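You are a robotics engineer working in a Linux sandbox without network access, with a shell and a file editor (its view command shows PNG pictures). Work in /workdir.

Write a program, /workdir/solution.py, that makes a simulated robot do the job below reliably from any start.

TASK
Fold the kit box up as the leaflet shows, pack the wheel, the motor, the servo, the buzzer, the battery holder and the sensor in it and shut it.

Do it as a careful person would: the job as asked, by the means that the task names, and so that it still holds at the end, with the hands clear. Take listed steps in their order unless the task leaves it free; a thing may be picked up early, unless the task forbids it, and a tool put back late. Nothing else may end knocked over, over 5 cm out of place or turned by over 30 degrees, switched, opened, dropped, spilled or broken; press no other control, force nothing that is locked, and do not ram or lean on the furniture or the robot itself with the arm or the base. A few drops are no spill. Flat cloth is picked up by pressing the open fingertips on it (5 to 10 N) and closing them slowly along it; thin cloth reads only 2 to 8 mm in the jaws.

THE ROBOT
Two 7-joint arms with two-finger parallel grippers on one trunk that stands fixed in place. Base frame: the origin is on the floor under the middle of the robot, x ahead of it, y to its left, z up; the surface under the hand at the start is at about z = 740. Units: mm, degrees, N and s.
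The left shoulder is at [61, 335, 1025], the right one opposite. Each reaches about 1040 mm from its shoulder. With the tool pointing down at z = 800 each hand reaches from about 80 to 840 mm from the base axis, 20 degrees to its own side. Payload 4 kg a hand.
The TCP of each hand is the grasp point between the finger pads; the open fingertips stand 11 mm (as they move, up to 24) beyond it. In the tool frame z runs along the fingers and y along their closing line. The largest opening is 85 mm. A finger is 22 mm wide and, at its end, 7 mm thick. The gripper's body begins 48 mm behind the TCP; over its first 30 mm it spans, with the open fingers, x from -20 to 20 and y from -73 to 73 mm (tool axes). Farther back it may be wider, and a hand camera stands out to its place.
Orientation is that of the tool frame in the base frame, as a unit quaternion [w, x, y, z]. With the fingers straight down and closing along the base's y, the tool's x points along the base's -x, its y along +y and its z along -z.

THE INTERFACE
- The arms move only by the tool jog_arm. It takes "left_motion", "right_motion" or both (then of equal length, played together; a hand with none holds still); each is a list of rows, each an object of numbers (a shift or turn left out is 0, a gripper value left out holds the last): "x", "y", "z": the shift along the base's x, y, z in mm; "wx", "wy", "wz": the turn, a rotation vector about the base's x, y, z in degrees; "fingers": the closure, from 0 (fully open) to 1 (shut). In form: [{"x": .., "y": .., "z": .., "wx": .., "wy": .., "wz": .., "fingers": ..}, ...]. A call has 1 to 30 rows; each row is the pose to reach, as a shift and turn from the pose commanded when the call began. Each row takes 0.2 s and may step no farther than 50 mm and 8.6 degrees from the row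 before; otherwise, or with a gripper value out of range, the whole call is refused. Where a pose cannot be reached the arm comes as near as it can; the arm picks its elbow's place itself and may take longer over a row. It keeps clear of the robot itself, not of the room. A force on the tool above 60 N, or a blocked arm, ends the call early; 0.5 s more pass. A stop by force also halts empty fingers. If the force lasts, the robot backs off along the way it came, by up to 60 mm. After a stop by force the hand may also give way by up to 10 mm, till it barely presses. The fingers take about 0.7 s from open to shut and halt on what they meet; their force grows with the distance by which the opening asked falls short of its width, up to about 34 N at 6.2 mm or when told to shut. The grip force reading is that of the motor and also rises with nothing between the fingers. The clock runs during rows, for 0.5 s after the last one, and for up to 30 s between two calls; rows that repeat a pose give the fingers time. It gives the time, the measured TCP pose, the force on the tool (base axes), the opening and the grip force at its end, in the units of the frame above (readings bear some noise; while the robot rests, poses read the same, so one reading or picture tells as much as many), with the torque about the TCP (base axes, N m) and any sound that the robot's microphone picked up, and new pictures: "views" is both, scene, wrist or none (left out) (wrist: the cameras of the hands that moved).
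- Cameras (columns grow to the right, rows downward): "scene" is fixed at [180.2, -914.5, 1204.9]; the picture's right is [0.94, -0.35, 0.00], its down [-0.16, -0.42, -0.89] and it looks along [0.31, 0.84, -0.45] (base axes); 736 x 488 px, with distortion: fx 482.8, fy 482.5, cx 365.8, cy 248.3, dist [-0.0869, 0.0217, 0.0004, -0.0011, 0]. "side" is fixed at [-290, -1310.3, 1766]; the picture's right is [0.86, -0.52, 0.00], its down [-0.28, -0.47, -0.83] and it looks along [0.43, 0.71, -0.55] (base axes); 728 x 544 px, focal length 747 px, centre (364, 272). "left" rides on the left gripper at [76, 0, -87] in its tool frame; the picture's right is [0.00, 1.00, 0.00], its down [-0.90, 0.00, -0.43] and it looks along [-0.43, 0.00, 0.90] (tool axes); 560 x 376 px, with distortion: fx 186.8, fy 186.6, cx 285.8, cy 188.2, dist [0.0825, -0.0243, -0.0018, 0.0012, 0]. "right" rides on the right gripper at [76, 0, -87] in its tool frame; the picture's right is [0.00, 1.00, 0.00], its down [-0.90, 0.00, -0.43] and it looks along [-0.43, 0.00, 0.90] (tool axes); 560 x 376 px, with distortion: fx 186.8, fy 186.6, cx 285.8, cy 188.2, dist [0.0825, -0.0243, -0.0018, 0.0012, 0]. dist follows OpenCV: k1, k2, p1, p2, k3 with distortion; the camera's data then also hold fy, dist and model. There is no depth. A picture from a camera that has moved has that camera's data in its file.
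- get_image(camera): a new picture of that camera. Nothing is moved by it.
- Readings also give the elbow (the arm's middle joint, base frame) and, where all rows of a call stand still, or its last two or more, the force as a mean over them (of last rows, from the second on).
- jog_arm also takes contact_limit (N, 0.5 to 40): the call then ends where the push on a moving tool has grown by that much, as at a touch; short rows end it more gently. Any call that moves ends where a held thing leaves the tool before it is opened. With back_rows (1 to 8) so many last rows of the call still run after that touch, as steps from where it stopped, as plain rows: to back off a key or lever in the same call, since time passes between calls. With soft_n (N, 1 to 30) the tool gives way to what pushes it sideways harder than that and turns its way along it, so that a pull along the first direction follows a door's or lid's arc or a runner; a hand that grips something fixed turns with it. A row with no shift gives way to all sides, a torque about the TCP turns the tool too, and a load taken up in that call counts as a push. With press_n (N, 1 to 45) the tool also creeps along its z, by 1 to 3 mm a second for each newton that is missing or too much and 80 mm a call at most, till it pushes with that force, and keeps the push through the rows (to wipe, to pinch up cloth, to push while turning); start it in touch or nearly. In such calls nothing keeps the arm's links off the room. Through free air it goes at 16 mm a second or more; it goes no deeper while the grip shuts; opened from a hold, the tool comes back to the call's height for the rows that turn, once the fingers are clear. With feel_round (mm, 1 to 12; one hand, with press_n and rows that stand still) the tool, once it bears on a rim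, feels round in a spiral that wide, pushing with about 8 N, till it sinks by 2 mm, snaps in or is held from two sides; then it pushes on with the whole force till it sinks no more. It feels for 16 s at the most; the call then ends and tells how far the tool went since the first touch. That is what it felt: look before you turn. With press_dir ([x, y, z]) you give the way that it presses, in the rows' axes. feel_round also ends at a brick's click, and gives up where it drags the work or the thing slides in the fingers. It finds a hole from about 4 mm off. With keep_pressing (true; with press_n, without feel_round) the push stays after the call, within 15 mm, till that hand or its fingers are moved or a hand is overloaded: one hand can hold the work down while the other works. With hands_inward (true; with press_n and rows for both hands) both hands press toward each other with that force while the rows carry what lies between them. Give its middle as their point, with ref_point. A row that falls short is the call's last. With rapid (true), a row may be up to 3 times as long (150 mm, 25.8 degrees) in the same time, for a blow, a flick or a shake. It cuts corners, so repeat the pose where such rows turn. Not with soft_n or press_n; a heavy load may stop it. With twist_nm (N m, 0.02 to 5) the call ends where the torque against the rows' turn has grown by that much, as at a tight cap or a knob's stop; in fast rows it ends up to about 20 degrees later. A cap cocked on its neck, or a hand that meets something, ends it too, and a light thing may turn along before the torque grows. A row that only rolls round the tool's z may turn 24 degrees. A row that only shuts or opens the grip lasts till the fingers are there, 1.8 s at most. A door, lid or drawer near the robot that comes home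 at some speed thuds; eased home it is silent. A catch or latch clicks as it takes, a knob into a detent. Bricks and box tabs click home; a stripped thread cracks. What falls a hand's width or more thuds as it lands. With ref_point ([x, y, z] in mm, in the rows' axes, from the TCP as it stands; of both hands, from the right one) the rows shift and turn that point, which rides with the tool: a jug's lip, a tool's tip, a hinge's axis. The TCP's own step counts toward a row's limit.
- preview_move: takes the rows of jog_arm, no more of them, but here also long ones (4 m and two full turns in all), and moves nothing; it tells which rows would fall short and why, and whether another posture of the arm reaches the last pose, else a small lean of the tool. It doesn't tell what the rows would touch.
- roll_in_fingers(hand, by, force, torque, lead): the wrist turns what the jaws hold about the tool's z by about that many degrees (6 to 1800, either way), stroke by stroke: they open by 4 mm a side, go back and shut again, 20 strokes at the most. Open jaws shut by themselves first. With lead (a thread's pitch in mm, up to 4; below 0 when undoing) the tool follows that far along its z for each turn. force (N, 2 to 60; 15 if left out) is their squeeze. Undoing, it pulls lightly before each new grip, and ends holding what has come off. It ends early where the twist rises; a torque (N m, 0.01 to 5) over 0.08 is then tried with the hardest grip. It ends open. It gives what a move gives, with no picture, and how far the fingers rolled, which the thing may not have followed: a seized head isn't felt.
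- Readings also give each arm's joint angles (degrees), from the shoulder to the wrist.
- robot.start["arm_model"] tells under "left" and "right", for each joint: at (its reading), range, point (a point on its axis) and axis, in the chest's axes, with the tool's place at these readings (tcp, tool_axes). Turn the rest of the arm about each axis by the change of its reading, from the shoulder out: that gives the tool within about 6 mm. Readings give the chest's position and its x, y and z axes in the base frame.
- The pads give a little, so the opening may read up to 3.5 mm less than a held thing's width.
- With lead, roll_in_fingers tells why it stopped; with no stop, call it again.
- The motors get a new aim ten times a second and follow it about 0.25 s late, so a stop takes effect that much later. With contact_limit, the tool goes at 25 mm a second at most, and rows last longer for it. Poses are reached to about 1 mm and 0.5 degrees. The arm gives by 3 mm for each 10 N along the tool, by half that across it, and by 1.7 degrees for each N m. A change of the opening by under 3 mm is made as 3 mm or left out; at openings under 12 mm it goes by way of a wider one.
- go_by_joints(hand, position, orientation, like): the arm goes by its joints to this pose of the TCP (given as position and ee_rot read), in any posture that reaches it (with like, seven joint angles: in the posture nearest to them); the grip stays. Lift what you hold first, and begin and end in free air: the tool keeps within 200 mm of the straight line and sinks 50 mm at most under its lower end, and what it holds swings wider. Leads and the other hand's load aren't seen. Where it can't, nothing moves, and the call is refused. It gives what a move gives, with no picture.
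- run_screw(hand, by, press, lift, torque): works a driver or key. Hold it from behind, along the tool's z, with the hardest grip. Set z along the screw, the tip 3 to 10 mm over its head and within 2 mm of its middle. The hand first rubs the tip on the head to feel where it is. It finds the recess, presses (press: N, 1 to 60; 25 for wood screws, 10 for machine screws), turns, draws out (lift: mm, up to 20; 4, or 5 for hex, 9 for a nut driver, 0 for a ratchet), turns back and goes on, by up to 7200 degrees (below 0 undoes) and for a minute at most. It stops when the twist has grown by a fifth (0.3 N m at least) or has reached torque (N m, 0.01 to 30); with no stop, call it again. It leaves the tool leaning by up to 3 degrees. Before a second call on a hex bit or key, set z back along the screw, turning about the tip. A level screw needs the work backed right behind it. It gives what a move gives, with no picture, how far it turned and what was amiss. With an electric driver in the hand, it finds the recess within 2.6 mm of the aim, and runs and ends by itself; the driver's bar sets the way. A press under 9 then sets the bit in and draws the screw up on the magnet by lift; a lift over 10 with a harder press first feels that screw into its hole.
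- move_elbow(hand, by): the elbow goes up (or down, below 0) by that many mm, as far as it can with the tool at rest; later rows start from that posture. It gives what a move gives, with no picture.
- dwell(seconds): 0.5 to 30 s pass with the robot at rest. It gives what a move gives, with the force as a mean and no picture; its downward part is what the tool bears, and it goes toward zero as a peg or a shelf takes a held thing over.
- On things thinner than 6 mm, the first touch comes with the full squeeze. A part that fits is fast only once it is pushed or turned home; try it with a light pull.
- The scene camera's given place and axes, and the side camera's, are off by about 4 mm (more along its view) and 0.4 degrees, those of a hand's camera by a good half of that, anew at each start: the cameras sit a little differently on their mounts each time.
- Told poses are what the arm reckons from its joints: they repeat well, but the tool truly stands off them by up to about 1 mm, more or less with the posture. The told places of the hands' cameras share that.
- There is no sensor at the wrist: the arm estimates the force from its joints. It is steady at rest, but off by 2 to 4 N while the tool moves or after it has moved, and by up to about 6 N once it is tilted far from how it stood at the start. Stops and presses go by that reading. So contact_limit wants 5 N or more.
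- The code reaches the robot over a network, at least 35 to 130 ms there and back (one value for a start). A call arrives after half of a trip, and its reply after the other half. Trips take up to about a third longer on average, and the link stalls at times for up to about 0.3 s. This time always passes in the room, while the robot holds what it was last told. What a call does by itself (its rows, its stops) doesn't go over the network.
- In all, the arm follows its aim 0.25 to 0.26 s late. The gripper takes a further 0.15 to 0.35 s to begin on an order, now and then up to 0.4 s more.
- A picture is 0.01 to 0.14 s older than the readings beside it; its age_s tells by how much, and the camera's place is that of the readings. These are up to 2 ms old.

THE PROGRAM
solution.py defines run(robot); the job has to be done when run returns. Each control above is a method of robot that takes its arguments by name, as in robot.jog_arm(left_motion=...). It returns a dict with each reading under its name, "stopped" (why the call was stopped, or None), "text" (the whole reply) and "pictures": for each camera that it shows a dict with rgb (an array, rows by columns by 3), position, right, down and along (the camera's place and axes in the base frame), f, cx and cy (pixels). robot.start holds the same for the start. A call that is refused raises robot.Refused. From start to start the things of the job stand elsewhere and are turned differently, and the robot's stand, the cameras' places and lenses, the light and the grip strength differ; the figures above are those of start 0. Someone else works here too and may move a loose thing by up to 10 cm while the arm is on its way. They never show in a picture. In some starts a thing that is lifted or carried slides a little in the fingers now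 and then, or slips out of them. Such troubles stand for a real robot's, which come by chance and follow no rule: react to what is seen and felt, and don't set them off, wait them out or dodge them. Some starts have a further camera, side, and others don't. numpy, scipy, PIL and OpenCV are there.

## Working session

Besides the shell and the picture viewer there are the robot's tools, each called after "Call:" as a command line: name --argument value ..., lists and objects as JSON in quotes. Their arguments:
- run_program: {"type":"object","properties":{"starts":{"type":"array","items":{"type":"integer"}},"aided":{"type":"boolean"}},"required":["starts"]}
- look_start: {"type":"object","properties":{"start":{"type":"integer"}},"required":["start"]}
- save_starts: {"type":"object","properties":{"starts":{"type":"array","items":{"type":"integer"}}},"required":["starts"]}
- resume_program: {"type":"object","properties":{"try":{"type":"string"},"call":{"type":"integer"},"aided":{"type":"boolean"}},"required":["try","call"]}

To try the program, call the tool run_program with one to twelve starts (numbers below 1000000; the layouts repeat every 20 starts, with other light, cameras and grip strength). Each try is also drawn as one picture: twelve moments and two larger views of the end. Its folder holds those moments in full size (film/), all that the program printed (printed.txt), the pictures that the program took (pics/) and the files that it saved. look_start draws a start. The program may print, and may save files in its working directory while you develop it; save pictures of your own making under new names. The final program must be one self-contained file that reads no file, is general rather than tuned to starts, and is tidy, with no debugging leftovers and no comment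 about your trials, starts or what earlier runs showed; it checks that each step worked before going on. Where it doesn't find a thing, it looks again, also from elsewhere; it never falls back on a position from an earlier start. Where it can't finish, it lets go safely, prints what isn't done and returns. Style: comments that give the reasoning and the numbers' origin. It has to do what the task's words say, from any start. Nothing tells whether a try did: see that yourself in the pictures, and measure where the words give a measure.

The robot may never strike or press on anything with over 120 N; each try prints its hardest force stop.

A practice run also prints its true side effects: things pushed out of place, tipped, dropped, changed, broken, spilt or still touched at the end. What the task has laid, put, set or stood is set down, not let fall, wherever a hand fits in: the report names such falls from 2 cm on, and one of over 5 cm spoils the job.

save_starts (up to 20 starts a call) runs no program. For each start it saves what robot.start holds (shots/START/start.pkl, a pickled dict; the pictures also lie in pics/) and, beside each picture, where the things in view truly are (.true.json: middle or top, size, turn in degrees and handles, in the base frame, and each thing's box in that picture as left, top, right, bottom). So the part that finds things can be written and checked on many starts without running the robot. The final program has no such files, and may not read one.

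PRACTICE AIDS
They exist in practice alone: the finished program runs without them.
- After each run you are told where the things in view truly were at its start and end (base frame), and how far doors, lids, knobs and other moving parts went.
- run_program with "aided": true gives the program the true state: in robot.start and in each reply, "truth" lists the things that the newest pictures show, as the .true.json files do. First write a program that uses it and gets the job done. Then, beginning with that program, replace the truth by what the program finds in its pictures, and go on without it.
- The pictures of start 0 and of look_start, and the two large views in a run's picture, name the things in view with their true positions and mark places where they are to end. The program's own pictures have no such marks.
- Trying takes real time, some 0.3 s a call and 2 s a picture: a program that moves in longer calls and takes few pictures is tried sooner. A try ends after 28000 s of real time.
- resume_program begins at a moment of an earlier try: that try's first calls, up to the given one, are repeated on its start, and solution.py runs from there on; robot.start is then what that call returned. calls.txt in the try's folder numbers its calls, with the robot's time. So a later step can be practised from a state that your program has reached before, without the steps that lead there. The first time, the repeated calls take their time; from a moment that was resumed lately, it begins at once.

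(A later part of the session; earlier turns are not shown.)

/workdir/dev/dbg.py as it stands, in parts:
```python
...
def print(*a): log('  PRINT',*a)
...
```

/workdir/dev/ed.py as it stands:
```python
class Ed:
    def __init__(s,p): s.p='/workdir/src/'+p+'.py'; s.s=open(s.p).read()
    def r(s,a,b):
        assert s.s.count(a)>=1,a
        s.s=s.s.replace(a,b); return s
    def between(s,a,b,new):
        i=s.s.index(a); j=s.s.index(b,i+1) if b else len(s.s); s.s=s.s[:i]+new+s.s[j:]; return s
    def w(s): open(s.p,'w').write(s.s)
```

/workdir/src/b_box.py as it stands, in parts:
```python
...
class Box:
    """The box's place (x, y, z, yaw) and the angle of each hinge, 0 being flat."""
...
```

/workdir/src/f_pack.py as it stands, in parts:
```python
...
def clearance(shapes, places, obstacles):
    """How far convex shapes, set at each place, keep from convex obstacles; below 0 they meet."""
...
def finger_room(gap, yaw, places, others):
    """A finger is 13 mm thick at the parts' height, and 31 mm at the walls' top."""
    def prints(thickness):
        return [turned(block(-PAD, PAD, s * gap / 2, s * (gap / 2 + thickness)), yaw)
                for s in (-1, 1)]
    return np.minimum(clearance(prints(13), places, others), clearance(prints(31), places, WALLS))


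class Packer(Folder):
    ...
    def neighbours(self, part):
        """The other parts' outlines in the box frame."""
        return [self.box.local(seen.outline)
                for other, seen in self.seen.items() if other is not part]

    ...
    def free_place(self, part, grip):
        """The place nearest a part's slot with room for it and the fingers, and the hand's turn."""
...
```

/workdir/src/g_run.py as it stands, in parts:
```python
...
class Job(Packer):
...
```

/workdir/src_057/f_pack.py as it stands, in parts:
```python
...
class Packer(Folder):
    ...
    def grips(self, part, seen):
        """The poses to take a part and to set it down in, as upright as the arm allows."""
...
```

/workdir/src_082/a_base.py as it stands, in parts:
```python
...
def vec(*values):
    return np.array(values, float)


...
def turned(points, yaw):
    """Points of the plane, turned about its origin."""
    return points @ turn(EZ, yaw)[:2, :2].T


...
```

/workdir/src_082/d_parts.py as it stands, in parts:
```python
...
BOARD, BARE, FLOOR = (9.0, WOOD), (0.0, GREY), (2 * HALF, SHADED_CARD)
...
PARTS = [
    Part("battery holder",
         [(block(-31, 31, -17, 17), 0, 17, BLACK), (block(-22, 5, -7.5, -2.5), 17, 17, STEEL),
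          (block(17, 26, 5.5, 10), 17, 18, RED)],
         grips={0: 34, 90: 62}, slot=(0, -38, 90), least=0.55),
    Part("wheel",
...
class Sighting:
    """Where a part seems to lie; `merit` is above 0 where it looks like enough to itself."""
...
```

View /workdir/v/m.png

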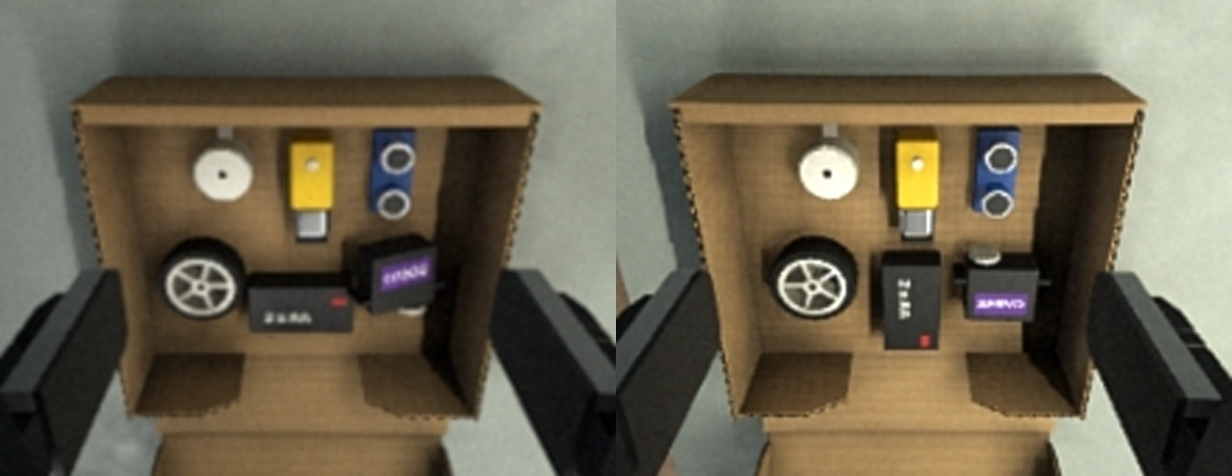

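```bash
cd /workdir && cat src/d_parts.py
```

```text
# ---------------------------------------------------------------------------- seeing the parts

BLACK, WHITE, STEEL = (45, 45, 45), (205, 205, 200), (140, 142, 145)
YELLOW, BLUE, PURPLE, RED = (205, 160, 25), (35, 55, 115), (85, 45, 120), (170, 45, 40)
LILAC, WOOD, GREY, SHADED_CARD = (160, 140, 175), (170, 130, 80), (130, 132, 122), (105, 75, 45)
# What a part may lie on: its height above the table, and its colour.
BOARD, BARE, FLOOR = (9.0, WOOD), (0.0, GREY), (2 * HALF, SHADED_CARD)


def block(x0, x1, y0, y1):
    return np.array([(x0, y0), (x1, y0), (x1, y1), (x0, y1)], float)


def disc(radius, x=0.0, y=0.0, step=15):
    angles = np.arange(0, 360, step)
    return vec(x, y) + radius * np.stack([cos(angles), sin(angles)], 1)


class Part:
    """A part as upright prisms (outline, foot, top, colour), measured on rectified pictures.

    Its x runs along its long side.  `grips` gives its width between the jaws for each turn of the
    hand against it, the best first.  `slot` is its place and turn in the box frame.
    `least` lies half way between its own score in a picture and that of other things.
    """

    def __init__(self, name, prisms, grips, slot, least):
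        self.name, self.prisms, self.grips, self.slot, self.least = name, prisms, grips, slot, least
        self.height = max(top for _, _, top, _ in prisms)
        self.outline = np.vstack([outline for outline, *_ in prisms])

    def drawn(self, yaw, ground, cell, eye):
        """A picture in the plane of the part's top, and a weight that spans it and 6 mm more.

        The eye's place counts from the middle of the part's foot.
        """
        fine, half = 4, int(48 / cell)
        image = np.full(((2 * half + 1) * fine,) * 2 + (3,), ground, np.uint8)
        covered = np.zeros(image.shape[:2], np.uint8)
        for outline, foot, top, colour in self.prisms:
            for z in np.linspace(foot, top, 1 + int((top - foot) / 2)):
                corners = turned(outline, yaw)
                corners += (eye[:2] - corners) * (self.height - z) / (eye[2] - z)
                corners = np.round((corners / cell + half + 0.5) * fine - 0.5).astype(np.int32)
                cv2.fillPoly(image, [corners], [c * (1 if z == top else 0.65) for c in colour])
                cv2.fillPoly(covered, [corners], 1)
        outside, inside = (cv2.distanceTransform(mask, cv2.DIST_L2, 3) * cell / fine
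                           for mask in (1 - covered, covered))
        # Shadows and neighbours spoil the rim, so the part's own markings count for more.
        weight = 0.45 * (outside < 6) + 0.55 * (inside > 2)
        image, weight = (cv2.resize(a.astype(np.float32), (2 * half + 1,) * 2,
                                    interpolation=cv2.INTER_AREA) for a in (image, weight))
        return tones(cv2.GaussianBlur(image, (0, 0), 0.7)), weight / weight.sum()


# The slots leave room for the fingers beside each part, and for the lid's wings and flap along the
# walls.  The back row is filled first, so that no part is carried over another, and in each row
# the middle, where the fingers need the neighbours' places.
PARTS = [
    Part("battery holder",
         [(block(-31, 31, -17, 17), 0, 17, BLACK), (block(-22, 5, -7.5, -2.5), 17, 17, STEEL),
          (block(17, 26, 5.5, 10), 17, 18, RED)],
         grips={0: 34, 90: 62}, slot=(0, -38, 90), least=0.55),
    Part("wheel",
         [(disc(25), 0, 18, BLACK), (disc(19.5), 18, 18, WHITE), (disc(17), 18, 18, (70, 60, 50))]
         + [(turned(block(0, 18, -1, 1), yaw), 18, 18, WHITE) for yaw in range(0, 360, 72)]
         + [(disc(5), 18, 18, WHITE), (disc(2), 18, 18, BLACK)],
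         grips=dict.fromkeys((0, 90, 45, 135), 50), slot=(-54, -24, 0), least=0.6),
    Part("servo",
         [(block(-16.5, 0.5, 19, 21), 2, 18, WHITE), (block(-27, 27, 5.5, 8), 0, 19, BLACK),
          (block(-20, 20, -21, 15), 0, 20, BLACK), (block(-15, 15, -15, -1), 20, 20, PURPLE),
          (block(-13, 13, -10.5, -5.5), 20, 20, LILAC)],
         grips={0: 42, 90: 54}, slot=(53, -26, 0), least=0.6),
    Part("motor",
         [(block(24, 29, -9, 9), 2, 17, BLACK), (block(7, 25, -10, 10), 1, 18, STEEL),
          (block(-30, 7, -11, 11), 0, 19, YELLOW), (disc(2.7, -19), 19, 23, WHITE)],
         grips={0: 22, 90: 60}, slot=(4, 37, 90), least=0.65),
    Part("buzzer",
         [(block(-22, 22, -3.5, 3.5), 0, 2, WHITE), (disc(15), 0, 18, WHITE),
          (disc(2.5), 18, 18, BLACK)],
         grips=dict.fromkeys((0, 45, 135, 90), 30), slot=(-42, 46, 90), least=0.65),
    Part("sensor",
         [(block(-24, 24, -11, 11), 0, 5, BLUE)]
         + [prism for x in (-13, 13)
            for prism in ((disc(8, x), 5, 18, STEEL), (disc(6.5, x), 18, 18, BLACK))],
         grips={0: 22, 90: 48}, slot=(47, 44, 90), least=0.5),
]


def tones(rgb):
    """Lightness and two hues on a log scale, where exposure and colour cast are mere offsets.

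    The hues weigh more, as shade changes them less.
    """
    return np.log(rgb + 30) @ np.float32([[0.33, 1.8, -1.8], [0.33, 0, 3.6], [0.33, -1.8, -1.8]])


def correlation(image, pattern, weight):
    """The weighted, normalised correlation of a pattern with each place of an image."""
    def summed(values, kernel):
        return cv2.filter2D(values, -1, kernel, borderType=cv2.BORDER_REPLICATE)
    pattern = pattern - (pattern * weight[..., None]).sum((0, 1))
    contrast = (pattern ** 2 * weight[..., None]).sum()
    product = sum(summed(image[..., k], pattern[..., k] * weight) for k in range(3))
    spread = summed((image ** 2).sum(2), weight) - (summed(image, weight) ** 2).sum(2)
    # A faint likeness, as of a stain or a shadow, is to count for little.
    return product / np.sqrt(contrast * np.maximum(spread, 0.5 * contrast))


class Sighting:
    """Where a part seems to lie; `merit` is above 0 where it looks like enough to itself."""

    def __init__(self, part, score, place, yaw, ground):
        self.merit, self.place, self.yaw, self.ground = score - part.least, place, yaw, ground
        self.outline = place + turned(part.outline, yaw)


def match_part(part, view, mount, middle, reach, cell, yaws, ground, count=1):
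    """The best matches within `reach` of a place, in the view rectified at the part's top."""
    z, cells = TABLE + ground[0] + part.height, int((reach + 48) / cell)
    steps = cell * np.arange(-cells, cells + 1)
    x, y = np.meshgrid(middle[0] + steps, middle[1] + steps)
    pixels = view.project(np.stack([x, y, np.full(x.shape, z)], -1), mount)
    image = tones(sample(view.rgb, pixels))
    eye = view.mounted(mount)[0] - vec(*middle, TABLE + ground[0])
    scores = np.array([correlation(image, *part.drawn(yaw, ground[1], cell, eye)) for yaw in yaws])
    within = view.holds(pixels, 12) & (np.hypot(x - middle[0], y - middle[1]) <= reach)
    best, found = np.where(within, scores.max(0), -1), []
    for _ in range(count):
        at = np.unravel_index(best.argmax(), best.shape)
        yaw = yaws[scores[:, at[0], at[1]].argmax()]
        found.append(Sighting(part, best[at], vec(x[at], y[at]), yaw, ground))
        best[np.hypot(x - x[at], y - y[at]) < 25] = -1
    return found


def spot_part(part, view, mount, middle, reach, box):
    """Looks for a part coarsely all round a place, then finely where it looks likeliest."""
    def grounds(place):
        return [FLOOR] if (abs(box.local(place)) < 90).all() else [BOARD, BARE]

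    def matches(place, reach, cell, yaws, count=1):
        found = [seen for ground in grounds(place)
                 for seen in match_part(part, view, mount, place, reach, cell, yaws, ground, count)]
        return sorted(found, key=lambda seen: -seen.merit)[:count]
    # The ends of most parts look alike from afar, so both ways round are tried again.
    steps = np.r_[-15:16:5, 165:196:5]
    seen = max((matches(seen.place, 16, 1.2, seen.yaw + steps)[0]
                for seen in matches(middle, reach, 2.5, range(0, 360, 15), 3)),
               key=lambda seen: seen.merit)
    return match_part(part, view, mount, seen.place, 2, 0.7, seen.yaw + np.arange(-3, 4),
                      seen.ground)[0]
```

```bash
cd /workdir && python3 - <<'E'
import cv2,glob,numpy as np,os
ims=[]
for n in (400,404,411,414,430,433,452,468,490):
    a=cv2.imread(f'runs/089_start54/pics/{n}_left.png')[60:300,130:440].copy(); cv2.putText(a,str(n),(5,20),0,.6,(0,255,255),2); ims.append(a)
cv2.imwrite('v/m.png',cv2.resize(np.vstack([np.hstack(ims[i:i+3]) for i in (0,3,6)]),None,fx=1.3,fy=1.3))
E
```

```text
(no output)
```

View /workdir/v/m.png

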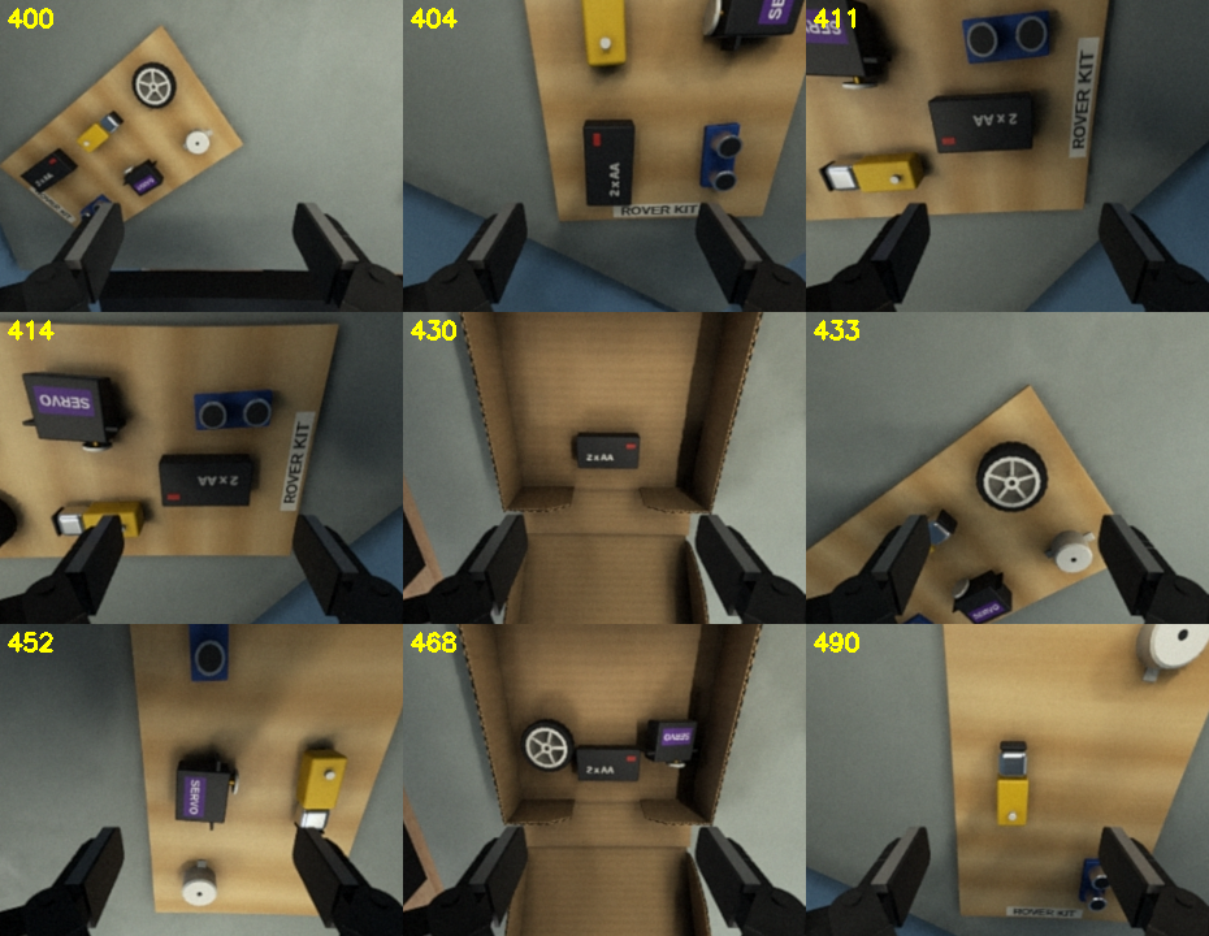

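```bash
cd /workdir && python3 - <<'E'
import sys; sys.path.insert(0,'dev')
from ed import Ed
e=Ed('f_pack')
e.r('''            body = [turned(part.outline, yaw - grip)]
''','''            # Which way round the part comes to lie depends on the wrist's range.
            body = [turned(part.outline, yaw - grip + flip) for flip in (0, 180)]
''')
e.w()
E
cat > dev/lay.py <<'E'
import glob,itertools,sys
exec(''.join(open(f).read() for f in sorted(glob.glob('src/[a-z]_*.py'))))
j=Job.__new__(Job); j.box=Box(0,0,0)
rng=np.random.default_rng(0); out=[]
def rec(i,hist):
    if i==6: out.append(hist); return
    p=PARTS[i]
    for g in list(p.grips)[:1 if p.name=='wheel' else 2]:
        j.seen={q:s for q,s in zip(PARTS,[h[4] for h in hist])}
        x,y,yaw=j.free_place(p,g); o=j.neighbours(p); pl=vec(x,y); a=yaw-g+180*rng.integers(2)
        body=[turned(p.outline,a)]
        rec(i+1,hist+[(g,(int(x),int(y),yaw),round(float(clearance(body,pl,o))) if o else 99,round(float(finger_room(p.grips[g]+8,yaw,pl,o))),Sighting(p,1,pl,a,FLOOR))])
rec(0,[])
for h in out:
    b,f=min(x[2] for x in h),min(x[3] for x in h)
    if b<2 or f<1 or not any(x[0] for x in h): print([x[0] for x in h],b,f,[x[1] for x in h])
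print(len(out))
E
time python3 dev/lay.py
```

```text
[0, 0, 0, 0, 0, 0] 9 2 [(0, -38, 90), (-54, -24, 0), (53, -26, 0), (4, 37, 90), (-42, 46, 90), (47, 44, 90)]
[0, 0, 0, 0, 0, 90] 9 -4 [(0, -38, 90), (-54, -24, 0), (53, -26, 0), (4, 37, 90), (-42, 46, 90), (66, 44, 90)]
[0, 0, 0, 0, 45, 90] 9 -4 [(0, -38, 90), (-54, -24, 0), (53, -26, 0), (4, 37, 90), (-42, 46, 90), (66, 44, 90)]
[0, 0, 0, 90, 0, 0] 0 0 [(0, -38, 90), (-54, -24, 0), (53, -26, 0), (4, 37, 90), (-47, 34, 0), (60, 36, 0)]
[0, 0, 0, 90, 0, 90] 0 0 [(0, -38, 90), (-54, -24, 0), (53, -26, 0), (4, 37, 90), (-47, 34, 0), (35, 60, 90)]
[0, 0, 0, 90, 45, 0] 0 0 [(0, -38, 90), (-54, -24, 0), (53, -26, 0), (4, 37, 90), (-42, 34, 0), (60, 36, 0)]
[0, 0, 0, 90, 45, 90] 0 0 [(0, -38, 90), (-54, -24, 0), (53, -26, 0), (4, 37, 90), (-42, 34, 0), (35, 60, 90)]
[0, 0, 90, 0, 0, 90] 0 -3 [(0, -38, 90), (-54, -24, 0), (53, -23, 0), (4, 37, 90), (-42, 46, 90), (26, 27, 0)]
[0, 0, 90, 0, 45, 90] 0 -3 [(0, -38, 90), (-54, -24, 0), (53, -23, 0), (4, 37, 90), (-42, 46, 90), (26, 27, 0)]
[0, 0, 90, 90, 0, 0] 0 0 [(0, -38, 90), (-54, -24, 0), (53, -23, 0), (4, 37, 90), (-47, 34, 0), (60, 36, 0)]
[0, 0, 90, 90, 0, 90] 0 0 [(0, -38, 90), (-54, -24, 0), (53, -23, 0), (4, 37, 90), (-47, 34, 0), (35, 60, 90)]
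[0, 0, 90, 90, 45, 0] 0 0 [(0, -38, 90), (-54, -24, 0), (53, -23, 0), (4, 37, 90), (-42, 34, 0), (60, 36, 0)]
[0, 0, 90, 90, 45, 90] 0 0 [(0, -38, 90), (-54, -24, 0), (53, -23, 0), (4, 37, 90), (-42, 34, 0), (35, 60, 90)]
[90, 0, 0, 0, 0, 0] 1 2 [(-1, -39, 90), (-59, -24, 0), (58, -26, 0), (4, 37, 90), (-42, 46, 90), (47, 44, 90)]
[90, 0, 0, 0, 0, 90] -1 -2 [(-1, -39, 90), (-59, -24, 0), (58, -26, 0), (4, 37, 90), (-42, 46, 90), (25, 27, 0)]
[90, 0, 0, 0, 45, 0] 1 2 [(-1, -39, 90), (-59, -24, 0), (58, -26, 0), (4, 37, 90), (-42, 46, 90), (47, 44, 90)]
[90, 0, 0, 0, 45, 90] -1 -2 [(-1, -39, 90), (-59, -24, 0), (58, -26, 0), (4, 37, 90), (-42, 46, 90), (25, 27, 0)]
[90, 0, 0, 90, 0, 0] 0 0 [(-1, -39, 90), (-59, -24, 0), (58, -26, 0), (4, 37, 90), (-48, 34, 0), (59, 36, 0)]
[90, 0, 0, 90, 0, 90] 0 0 [(-1, -39, 90), (-59, -24, 0), (58, -26, 0), (4, 37, 90), (-48, 34, 0), (35, 60, 90)]
[90, 0, 0, 90, 45, 0] 1 0 [(-1, -39, 90), (-59, -24, 0), (58, -26, 0), (4, 37, 90), (-44, 33, 0), (59, 36, 0)]
[90, 0, 0, 90, 45, 90] 1 0 [(-1, -39, 90), (-59, -24, 0), (58, -26, 0), (4, 37, 90), (-44, 33, 0), (35, 60, 90)]
[90, 0, 90, 0, 0, 90] -1 -2 [(-1, -39, 90), (-59, -24, 0), (53, -23, 0), (4, 37, 90), (-42, 46, 90), (25, 26, 0)]
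[90, 0, 90, 0, 45, 90] -1 -2 [(-1, -39, 90), (-59, -24, 0), (53, -23, 0), (4, 37, 90), (-42, 46, 90), (25, 26, 0)]
[90, 0, 90, 90, 0, 0] 0 0 [(-1, -39, 90), (-59, -24, 0), (53, -23, 0), (4, 37, 90), (-47, 34, 0), (60, 36, 0)]
[90, 0, 90, 90, 0, 90] 0 0 [(-1, -39, 90), (-59, -24, 0), (53, -23, 0), (4, 37, 90), (-47, 34, 0), (35, 60, 90)]
[90, 0, 90, 90, 45, 0] 1 1 [(-1, -39, 90), (-59, -24, 0), (53, -23, 0), (4, 37, 90), (-43, 33, 0), (60, 36, 0)]
[90, 0, 90, 90, 45, 90] 1 1 [(-1, -39, 90), (-59, -24, 0), (53, -23, 0), (4, 37, 90), (-43, 33, 0), (35, 60, 90)]
32
real	0m19.304s
user	0m34.689s
sys	0m3.377s
```

```bash
cd /workdir && ./mk src/[a-z]_*.py && awk 'length>100' solution.py | wc -l && cp solution.py dev/final_090.py && diff dev/final_088.py solution.py
```

```text
0
1624c1624,1625
<             body = [turned(part.outline, yaw - grip)]
---
>             # Which way round the part comes to lie depends on the wrist's range.
>             body = [turned(part.outline, yaw - grip + flip) for flip in (0, 180)]
```

Call:
run_program --starts '[74,1001,2022,3043,4064,5085,6106,7127,8148,9169,10190,11211]'

```text
start 74: the program ran to its end; ended at 1139 s after 504 calls; force stops 0; side effects: none; picture: runs/090_start74/film.png
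truly, at the start (base frame, mm): kit box middle [441.0, -39.0, 741.0], turned -173.0 degrees; wheel middle [552.0, 321.0, 758.0], turned -144.0 degrees; kit box inside top [441.0, -41.0, 743.0], turned -173.0 degrees; motor middle [497.0, 394.0, 760.0], turned -52.0 degrees; servo middle [433.0, 348.0, 759.0], turned -57.0 degrees; buzzer middle [484.0, 272.0, 758.0], turned -59.0 degrees; battery holder middle [440.0, 472.0, 758.0], turned -56.0 degrees; sensor middle [376.0, 425.0, 758.0], turned -51.0 degrees; kit box front wall middle [427.0, 78.0, 741.0], turned to -0.0 degrees (shut 90.0, open 0.0); kit box right front ear middle [305.0, 63.0, 741.0], turned to -0.0 degrees (shut 90.0, open 0.0); kit box wall top middle [423.0, 108.0, 741.0], turned to -0.0 degrees (shut 90.0, open 0.0); kit box inner wall middle [420.0, 137.0, 741.0], turned to -0.0 degrees (shut 90.0, open 0.0); kit box right side middle [318.0, -54.0, 741.0], turned to 0.0 degrees (shut 90.0, open 0.0); kit box left front ear middle [549.0, 92.0, 741.0], turned to -0.0 degrees (shut 90.0, open 0.0); goods board middle [460.0, 377.0, 744.0], turned -144.0 degrees; kit box left side middle [563.0, -25.0, 741.0], turned to 0.0 degrees (shut 90.0, open 0.0)
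truly, at the end (base frame, mm): kit box middle [462.0, -200.0, 741.0], turned -180.0 degrees; wheel middle [408.0, -224.0, 752.0], turned -144.0 degrees; kit box inside top [462.0, -201.0, 743.0], turned -180.0 degrees; motor middle [466.0, -163.0, 754.0], turned -90.0 degrees; servo middle [514.0, -225.0, 753.0], turned -179.0 degrees; buzzer middle [420.0, -153.0, 752.0], turned -92.0 degrees; battery holder middle [461.0, -239.0, 752.0], turned -90.0 degrees; sensor middle [509.0, -156.0, 752.0], turned -90.0 degrees; kit box right lid wing middle [371.0, -204.0, 773.0], turned to 92.8 degrees (shut 90.0, open 0.0); kit box right side middle [365.0, -200.0, 768.0], turned to 89.4 degrees (shut 90.0, open 0.0); kit box lid middle [462.0, -207.0, 794.0], turned to 92.9 degrees (shut 90.0, open 0.0); kit box right back ear middle [395.0, -288.0, 768.0], turned to 89.5 degrees (shut 90.0, open 0.0); kit box right front ear middle [394.0, -111.0, 768.0], turned to 89.6 degrees (shut 90.0, open 0.0); kit box wall top middle [462.0, -111.0, 794.0], turned to 91.5 degrees (shut 90.0, open 0.0); kit box back wall middle [462.0, -292.0, 768.0], turned to 87.7 degrees (shut 90.0, open 0.0); kit box lid flap middle [462.0, -119.0, 771.0], turned to 86.9 degrees (shut 90.0, open 0.0)
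truly, parts that move: kit box front wall turns from 90 (shut) to 0 (open) degrees: -0 at the start, -0 to 90.6 on the way, 89.5 at the end; kit box right front ear turns from 90 (shut) to 0 (open) degrees: -0 at the start, -30.9 to 155.7 on the way, 89.6 at the end; kit box wall top turns from 90 (shut) to 0 (open) degrees: -0 at the start, -0 to 98.4 on the way, 91.5 at the end; kit box inner wall turns from 90 (shut) to 0 (open) degrees: -0 at the start, -0.6 to 109.5 on the way, 87.7 at the end; kit box right side turns from 90 (shut) to 0 (open) degrees: 0 at the start, 0 to 147.6 on the way, 89.4 at the end; kit box left front ear turns from 90 (shut) to 0 (open) degrees: -0 at the start, -51.9 to 156.5 on the way, 89.6 at the end; kit box left side turns from 90 (shut) to 0 (open) degrees: 0 at the start, 0 to 153 on the way, 89.6 at the end; kit box back wall turns from 90 (shut) to 0 (open) degrees: -0 at the start, -0 to 90.5 on the way, 87.7 at the end
The box is folded, packed and shut.

start 1001: the program ran to its end; ended at 659 s after 307 calls; force stops 0; side effects: none; picture: runs/090_start1001/film.png
truly, at the start (base frame, mm): kit box middle [423.0, -122.0, 741.0], turned 162.0 degrees; wheel middle [346.0, 313.0, 758.0], turned 53.0 degrees; kit box inside top [422.0, -124.0, 743.0], turned 162.0 degrees; motor middle [420.0, 260.0, 760.0], turned 145.0 degrees; servo middle [468.0, 323.0, 759.0], turned 140.0 degrees; buzzer middle [396.0, 381.0, 758.0], turned 138.0 degrees; battery holder middle [498.0, 202.0, 758.0], turned 141.0 degrees; sensor middle [545.0, 266.0, 758.0], turned 146.0 degrees; goods board middle [451.0, 287.0, 744.0], turned 53.0 degrees; kit box right side middle [305.0, -85.0, 741.0], turned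 to 0.0 degrees (shut 90.0, open 0.0); kit box right front ear middle [341.0, 27.0, 741.0], turned to -0.0 degrees (shut 90.0, open 0.0); kit box front wall middle [459.0, -9.0, 741.0], turned to -0.0 degrees (shut 90.0, open 0.0); kit box wall top middle [468.0, 19.0, 741.0], turned to -0.0 degrees (shut 90.0, open 0.0); kit box inner wall middle [476.0, 47.0, 741.0], turned to -0.0 degrees (shut 90.0, open 0.0); kit box right back ear middle [270.0, -197.0, 741.0], turned to 0.0 degrees (shut 90.0, open 0.0); kit box back wall middle [387.0, -235.0, 741.0], turned to -0.0 degrees (shut 90.0, open 0.0)
truly, at the end (base frame, mm): kit box middle [444.0, -136.0, 741.0], turned 168.0 degrees; wheel middle [346.0, 313.0, 758.0], turned 53.0 degrees; kit box inside top [444.0, -137.0, 743.0], turned 168.0 degrees; motor middle [420.0, 260.0, 760.0], turned 145.0 degrees; servo middle [468.0, 323.0, 759.0], turned 140.0 degrees; buzzer middle [396.0, 381.0, 758.0], turned 138.0 degrees; battery holder middle [498.0, 202.0, 758.0], turned 141.0 degrees; sensor middle [545.0, 266.0, 758.0], turned 146.0 degrees; kit box wall top middle [463.0, -49.0, 794.0], turned to 94.0 degrees (shut 90.0, open 0.0); kit box inner wall middle [462.0, -53.0, 768.0], turned to 85.3 degrees (shut 90.0, open 0.0); kit box front wall middle [464.0, -46.0, 768.0], turned to 89.5 degrees (shut 90.0, open 0.0); kit box right front ear middle [397.0, -35.0, 768.0], turned to 89.6 degrees (shut 90.0, open 0.0); kit box left front ear middle [528.0, -64.0, 768.0], turned to 89.6 degrees (shut 90.0, open 0.0); kit box right side middle [350.0, -115.0, 768.0], turned to 89.7 degrees (shut 90.0, open 0.0); kit box left side middle [538.0, -156.0, 768.0], turned to 89.8 degrees (shut 90.0, open 0.0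); kit box right back ear middle [359.0, -207.0, 768.0], turned to 90.4 degrees (shut 90.0, open 0.0)
truly, parts that move: kit box right side turns from 90 (shut) to 0 (open) degrees: 0 at the start, 0 to 147.5 on the way, 89.7 at the end; kit box right front ear turns from 90 (shut) to 0 (open) degrees: -0 at the start, -30.1 to 156 on the way, 89.6 at the end; kit box front wall turns from 90 (shut) to 0 (open) degrees: -0 at the start, -0 to 90.6 on the way, 89.5 at the end; kit box wall top turns from 90 (shut) to 0 (open) degrees: -0 at the start, -0.4 to 98.5 on the way, 94 at the end; kit box inner wall turns from 90 (shut) to 0 (open) degrees: -0 at the start, -0.8 to 108.6 on the way, 85.3 at the end; kit box right back ear turns from 90 (shut) to 0 (open) degrees: 0 at the start, -30.1 to 156.1 on the way, 90.4 at the end; kit box back wall turns from 90 (shut) to 0 (open) degrees: -0 at the start, -0 to 0.5 on the way, 0.1 at the end; kit box left back ear turns from 90 (shut) to 0 (open) degrees: 0 at the start, -52.9 to 155.6 on the way, 90.1 at the end
Not yet right: the back wall and lid.
Not yet right: the back wall and lid.
Not yet right: the back wall and lid.
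Stopped at the back wall and lid: it hasn't worked in 3 tries.
Not done: the back wall and lid; moving the box; the lid's far wing; the lid's near wing; the lid's flap; packing the battery holder; packing the wheel; packing the servo; packing the motor; packing the buzzer; packing the sensor; keeping all six parts in; shutting the lid

start 2022: the program ran to its end; ended at 1154 s after 505 calls; force stops 0; side effects: none; picture: runs/090_start2022/film.png
truly, at the start (base frame, mm): kit box middle [467.0, -45.0, 741.0], turned 165.0 degrees; wheel middle [394.0, 265.0, 758.0], turned 97.0 degrees; kit box inside top [467.0, -47.0, 743.0], turned 165.0 degrees; motor middle [484.0, 279.0, 760.0], turned -171.0 degrees; servo middle [475.0, 357.0, 759.0], turned -176.0 degrees; buzzer middle [383.0, 349.0, 758.0], turned -178.0 degrees; battery holder middle [580.0, 291.0, 758.0], turned -175.0 degrees; sensor middle [570.0, 370.0, 758.0], turned -170.0 degrees; kit box right side middle [349.0, -12.0, 741.0], turned to 0.0 degrees (shut 90.0, open 0.0); kit box right front ear middle [380.0, 101.0, 741.0], turned to -0.0 degrees (shut 90.0, open 0.0); kit box front wall middle [499.0, 69.0, 741.0], turned to -0.0 degrees (shut 90.0, open 0.0); kit box right back ear middle [318.0, -126.0, 741.0], turned to 0.0 degrees (shut 90.0, open 0.0); kit box wall top middle [507.0, 98.0, 741.0], turned to -0.0 degrees (shut 90.0, open 0.0); kit box back wall middle [436.0, -159.0, 741.0], turned to -0.0 degrees (shut 90.0, open 0.0); kit box inner wall middle [515.0, 126.0, 741.0], turned to -0.0 degrees (shut 90.0, open 0.0); goods board middle [488.0, 320.0, 744.0], turned 97.0 degrees
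truly, at the end (base frame, mm): kit box middle [457.0, -198.0, 741.0], turned 179.0 degrees; wheel middle [402.0, -221.0, 752.0], turned 36.0 degrees; kit box inside top [457.0, -199.0, 743.0], turned 179.0 degrees; motor middle [462.0, -161.0, 754.0], turned 89.0 degrees; servo middle [510.0, -224.0, 753.0], turned 180.0 degrees; buzzer middle [416.0, -152.0, 752.0], turned 90.0 degrees; battery holder middle [457.0, -239.0, 752.0], turned 90.0 degrees; sensor middle [505.0, -156.0, 752.0], turned 89.0 degrees; kit box right lid wing middle [366.0, -200.0, 773.0], turned to 91.4 degrees (shut 90.0, open 0.0); kit box right side middle [361.0, -196.0, 768.0], turned to 89.8 degrees (shut 90.0, open 0.0); kit box lid middle [457.0, -205.0, 794.0], turned to 92.9 degrees (shut 90.0, open 0.0); kit box right back ear middle [389.0, -285.0, 768.0], turned to 89.5 degrees (shut 90.0, open 0.0); kit box right front ear middle [391.0, -108.0, 768.0], turned to 89.6 degrees (shut 90.0, open 0.0); kit box wall top middle [458.0, -109.0, 794.0], turned to 94.3 degrees (shut 90.0, open 0.0); kit box back wall middle [456.0, -290.0, 768.0], turned to 87.7 degrees (shut 90.0, open 0.0); kit box lid flap middle [458.0, -118.0, 771.0], turned to 86.8 degrees (shut 90.0, open 0.0)
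truly, parts that move: kit box right side turns from 90 (shut) to 0 (open) degrees: 0 at the start, 0 to 147.4 on the way, 89.8 at the end; kit box right front ear turns from 90 (shut) to 0 (open) degrees: -0 at the start, -30.1 to 156.4 on the way, 89.6 at the end; kit box front wall turns from 90 (shut) to 0 (open) degrees: -0 at the start, -0 to 90.6 on the way, 89.5 at the end; kit box right back ear turns from 90 (shut) to 0 (open) degrees: 0 at the start, -30 to 156.4 on the way, 89.5 at the end; kit box wall top turns from 90 (shut) to 0 (open) degrees: -0 at the start, -0 to 98.4 on the way, 94.3 at the end; kit box back wall turns from 90 (shut) to 0 (open) degrees: -0 at the start, -0 to 90.5 on the way, 87.7 at the end; kit box inner wall turns from 90 (shut) to 0 (open) degrees: -0 at the start, -0.5 to 109 on the way, 85 at the end; kit box left back ear turns from 90 (shut) to 0 (open) degrees: 0 at the start, -53.4 to 155.7 on the way, 89.5 at the end
The buzzer has slipped out of the fingers.
The box is folded, packed and shut.

start 3043: the program ran to its end; ended at 1204 s after 502 calls; force stops 0; side effects: none; picture: runs/090_start3043/film.png
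truly, at the start (base frame, mm): kit box middle [512.0, -100.0, 741.0], turned -167.0 degrees; wheel middle [406.0, 249.0, 758.0], turned 89.0 degrees; kit box inside top [512.0, -101.0, 743.0], turned -167.0 degrees; motor middle [497.0, 249.0, 760.0], turned -179.0 degrees; servo middle [499.0, 328.0, 759.0], turned 176.0 degrees; buzzer middle [407.0, 333.0, 758.0], turned 174.0 degrees; battery holder middle [594.0, 248.0, 758.0], turned 177.0 degrees; sensor middle [595.0, 328.0, 758.0], turned -178.0 degrees; kit box front wall middle [486.0, 16.0, 741.0], turned to -0.0 degrees (shut 90.0, open 0.0); kit box right side middle [392.0, -127.0, 741.0], turned to 0.0 degrees (shut 90.0, open 0.0); kit box right front ear middle [366.0, -12.0, 741.0], turned to -0.0 degrees (shut 90.0, open 0.0); kit box wall top middle [479.0, 45.0, 741.0], turned to -0.0 degrees (shut 90.0, open 0.0); kit box inner wall middle [473.0, 73.0, 741.0], turned to -0.0 degrees (shut 90.0, open 0.0); goods board middle [506.0, 289.0, 744.0], turned 89.0 degrees; kit box back wall middle [538.0, -215.0, 741.0], turned to -0.0 degrees (shut 90.0, open 0.0); kit box left side middle [632.0, -73.0, 741.0], turned to 0.0 degrees (shut 90.0, open 0.0)
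truly, at the end (base frame, mm): kit box middle [456.0, -197.0, 741.0], turned 180.0 degrees; wheel middle [402.0, -221.0, 752.0], turned -36.0 degrees; kit box inside top [456.0, -198.0, 743.0], turned 180.0 degrees; motor middle [461.0, -160.0, 754.0], turned 89.0 degrees; servo middle [510.0, -223.0, 753.0], turned -180.0 degrees; buzzer middle [415.0, -150.0, 752.0], turned 92.0 degrees; battery holder middle [456.0, -238.0, 752.0], turned 91.0 degrees; sensor middle [505.0, -153.0, 752.0], turned 89.0 degrees; kit box right lid wing middle [364.0, -200.0, 773.0], turned to 88.5 degrees (shut 90.0, open 0.0); kit box right side middle [360.0, -196.0, 768.0], turned to 89.6 degrees (shut 90.0, open 0.0); kit box lid middle [456.0, -204.0, 794.0], turned to 92.8 degrees (shut 90.0, open 0.0); kit box right back ear middle [388.0, -285.0, 768.0], turned to 89.5 degrees (shut 90.0, open 0.0); kit box right front ear middle [389.0, -108.0, 768.0], turned to 89.6 degrees (shut 90.0, open 0.0); kit box wall top middle [457.0, -108.0, 794.0], turned to 93.7 degrees (shut 90.0, open 0.0); kit box back wall middle [456.0, -289.0, 768.0], turned to 87.6 degrees (shut 90.0, open 0.0); kit box lid flap middle [457.0, -116.0, 771.0], turned to 86.9 degrees (shut 90.0, open 0.0)
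truly, parts that move: kit box front wall turns from 90 (shut) to 0 (open) degrees: -0 at the start, -0 to 90.5 on the way, 89.5 at the end; kit box right side turns from 90 (shut) to 0 (open) degrees: 0 at the start, 0 to 148.5 on the way, 89.6 at the end; kit box right front ear turns from 90 (shut) to 0 (open) degrees: -0 at the start, -34.5 to 156.4 on the way, 89.6 at the end; kit box wall top turns from 90 (shut) to 0 (open) degrees: -0 at the start, -0.5 to 97.5 on the way, 93.7 at the end; kit box inner wall turns from 90 (shut) to 0 (open) degrees: -0 at the start, -1.2 to 108.7 on the way, 85.6 at the end; kit box back wall turns from 90 (shut) to 0 (open) degrees: -0 at the start, -0 to 90.5 on the way, 87.6 at the end; kit box left side turns from 90 (shut) to 0 (open) degrees: 0 at the start, 0 to 152.2 on the way, 89.6 at the end; kit box right back ear turns from 90 (shut) to 0 (open) degrees: 0 at the start, -34.5 to 156.4 on the way, 89.5 at the end
The wheel has slipped out of the fingers.
The box is folded, packed and shut.

start 4064: the program ran to its end; ended at 1098 s after 491 calls; force stops 0; side effects: none; picture: runs/090_start4064/film.png
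truly, at the start (base frame, mm): kit box middle [517.0, -138.0, 741.0], turned 178.0 degrees; wheel middle [622.0, 239.0, 758.0], turned -112.0 degrees; kit box inside top [517.0, -140.0, 743.0], turned 178.0 degrees; motor middle [536.0, 271.0, 760.0], turned -20.0 degrees; servo middle [507.0, 198.0, 759.0], turned -25.0 degrees; buzzer middle [591.0, 161.0, 758.0], turned -27.0 degrees; battery holder middle [446.0, 307.0, 758.0], turned -24.0 degrees; sensor middle [417.0, 232.0, 758.0], turned -19.0 degrees; goods board middle [513.0, 237.0, 744.0], turned -112.0 degrees; kit box right side middle [394.0, -134.0, 741.0], turned to 0.0 degrees (shut 90.0, open 0.0); kit box right front ear middle [398.0, -17.0, 741.0], turned to -0.0 degrees (shut 90.0, open 0.0); kit box front wall middle [521.0, -20.0, 741.0], turned to -0.0 degrees (shut 90.0, open 0.0); kit box wall top middle [522.0, 10.0, 741.0], turned to -0.0 degrees (shut 90.0, open 0.0); kit box inner wall middle [523.0, 40.0, 741.0], turned to -0.0 degrees (shut 90.0, open 0.0); kit box right back ear middle [391.0, -252.0, 741.0], turned to 0.0 degrees (shut 90.0, open 0.0); kit box back wall middle [514.0, -256.0, 741.0], turned to -0.0 degrees (shut 90.0, open 0.0)
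truly, at the end (base frame, mm): kit box middle [457.0, -196.0, 741.0], turned 180.0 degrees; wheel middle [403.0, -219.0, 752.0], turned 143.0 degrees; kit box inside top [457.0, -197.0, 743.0], turned 180.0 degrees; motor middle [461.0, -160.0, 754.0], turned -90.0 degrees; servo middle [510.0, -218.0, 753.0], turned -91.0 degrees; buzzer middle [415.0, -149.0, 752.0], turned -89.0 degrees; battery holder middle [459.0, -236.0, 752.0], turned -90.0 degrees; sensor middle [503.0, -154.0, 752.0], turned -92.0 degrees; kit box right lid wing middle [365.0, -199.0, 773.0], turned to 90.1 degrees (shut 90.0, open 0.0); kit box right side middle [361.0, -195.0, 768.0], turned to 89.6 degrees (shut 90.0, open 0.0); kit box lid middle [457.0, -203.0, 794.0], turned to 92.9 degrees (shut 90.0, open 0.0); kit box right back ear middle [390.0, -284.0, 768.0], turned to 89.5 degrees (shut 90.0, open 0.0); kit box right front ear middle [390.0, -107.0, 768.0], turned to 89.6 degrees (shut 90.0, open 0.0); kit box wall top middle [458.0, -107.0, 794.0], turned to 93.0 degrees (shut 90.0, open 0.0); kit box back wall middle [457.0, -288.0, 768.0], turned to 87.6 degrees (shut 90.0, open 0.0); kit box lid flap middle [458.0, -115.0, 771.0], turned to 86.9 degrees (shut 90.0, open 0.0)
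truly, parts that move: kit box right side turns from 90 (shut) to 0 (open) degrees: 0 at the start, 0 to 148.1 on the way, 89.6 at the end; kit box right front ear turns from 90 (shut) to 0 (open) degrees: -0 at the start, -33 to 156 on the way, 89.6 at the end; kit box front wall turns from 90 (shut) to 0 (open) degrees: -0 at the start, -0 to 90.6 on the way, 89.5 at the end; kit box wall top turns from 90 (shut) to 0 (open) degrees: -0 at the start, -0.2 to 98.4 on the way, 93 at the end; kit box inner wall turns from 90 (shut) to 0 (open) degrees: -0 at the start, -0.9 to 108.9 on the way, 86.3 at the end; kit box right back ear turns from 90 (shut) to 0 (open) degrees: 0 at the start, -32.9 to 156.4 on the way, 89.5 at the end; kit box back wall turns from 90 (shut) to 0 (open) degrees: -0 at the start, -0 to 90.5 on the way, 87.6 at the end; kit box left back ear turns from 90 (shut) to 0 (open) degrees: 0 at the start, -44 to 156.5 on the way, 89.5 at the end
The servo isn't where it was seen.
The box is folded, packed and shut.

start 5085: the program ran to its end; ended at 1134 s after 505 calls; force stops 0; side effects: none; picture: runs/090_start5085/film.png
truly, at the start (base frame, mm): kit box middle [447.0, -119.0, 741.0], turned 173.0 degrees; wheel middle [591.0, 248.0, 758.0], turned -94.0 degrees; kit box inside top [447.0, -121.0, 743.0], turned 173.0 degrees; motor middle [500.0, 252.0, 760.0], turned -2.0 degrees; servo middle [494.0, 173.0, 759.0], turned -7.0 degrees; buzzer middle [585.0, 164.0, 758.0], turned -9.0 degrees; battery holder middle [403.0, 259.0, 758.0], turned -6.0 degrees; sensor middle [398.0, 179.0, 758.0], turned -1.0 degrees; kit box front wall middle [461.0, -1.0, 741.0], turned to -0.0 degrees (shut 90.0, open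 0.0); kit box wall top middle [464.0, 28.0, 741.0], turned to -0.0 degrees (shut 90.0, open 0.0); kit box inner wall middle [467.0, 58.0, 741.0], turned to -0.0 degrees (shut 90.0, open 0.0); kit box left front ear middle [583.0, -16.0, 741.0], turned to -0.0 degrees (shut 90.0, open 0.0); kit box right front ear middle [338.0, 12.0, 741.0], turned to -0.0 degrees (shut 90.0, open 0.0); kit box left side middle [570.0, -133.0, 741.0], turned to 0.0 degrees (shut 90.0, open 0.0); kit box right side middle [325.0, -105.0, 741.0], turned to 0.0 degrees (shut 90.0, open 0.0); kit box back wall middle [434.0, -236.0, 741.0], turned to -0.0 degrees (shut 90.0, open 0.0)
truly, at the end (base frame, mm): kit box middle [458.0, -198.0, 741.0], turned -180.0 degrees; wheel middle [405.0, -223.0, 752.0], turned -109.0 degrees; kit box inside top [458.0, -200.0, 743.0], turned -180.0 degrees; motor middle [463.0, -163.0, 754.0], turned -90.0 degrees; servo middle [513.0, -226.0, 753.0], turned 0.0 degrees; buzzer middle [417.0, -152.0, 752.0], turned -91.0 degrees; battery holder middle [460.0, -239.0, 752.0], turned -90.0 degrees; sensor middle [506.0, -156.0, 752.0], turned -90.0 degrees; kit box right lid wing middle [368.0, -202.0, 773.0], turned to 93.5 degrees (shut 90.0, open 0.0); kit box right side middle [362.0, -198.0, 768.0], turned to 89.5 degrees (shut 90.0, open 0.0); kit box lid middle [458.0, -205.0, 794.0], turned to 92.9 degrees (shut 90.0, open 0.0); kit box right back ear middle [391.0, -287.0, 768.0], turned to 89.5 degrees (shut 90.0, open 0.0); kit box right front ear middle [391.0, -110.0, 768.0], turned to 89.6 degrees (shut 90.0, open 0.0); kit box wall top middle [458.0, -110.0, 794.0], turned to 92.5 degrees (shut 90.0, open 0.0); kit box back wall middle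 [458.0, -291.0, 768.0], turned to 87.7 degrees (shut 90.0, open 0.0); kit box lid flap middle [458.0, -118.0, 771.0], turned to 86.9 degrees (shut 90.0, open 0.0)
truly, parts that move: kit box front wall turns from 90 (shut) to 0 (open) degrees: -0 at the start, -0 to 90.6 on the way, 89.5 at the end; kit box wall top turns from 90 (shut) to 0 (open) degrees: -0 at the start, -0.2 to 98.3 on the way, 92.5 at the end; kit box inner wall turns from 90 (shut) to 0 (open) degrees: -0 at the start, -0.9 to 108.5 on the way, 86.7 at the end; kit box left front ear turns from 90 (shut) to 0 (open) degrees: -0 at the start, -50 to 156.3 on the way, 89.6 at the end; kit box right front ear turns from 90 (shut) to 0 (open) degrees: -0 at the start, -34.4 to 155.7 on the way, 89.6 at the end; kit box left side turns from 90 (shut) to 0 (open) degrees: 0 at the start, 0 to 152.5 on the way, 89.6 at the end; kit box right side turns from 90 (shut) to 0 (open) degrees: 0 at the start, 0 to 148.4 on the way, 89.5 at the end; kit box back wall turns from 90 (shut) to 0 (open) degrees: -0 at the start, -0 to 90.5 on the way, 87.7 at the end
The buzzer isn't where it was seen.
The box is folded, packed and shut.

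start 6106: the program ran to its end; ended at 1194 s after 519 calls; force stops 0; side effects: none; picture: runs/090_start6106/film.png
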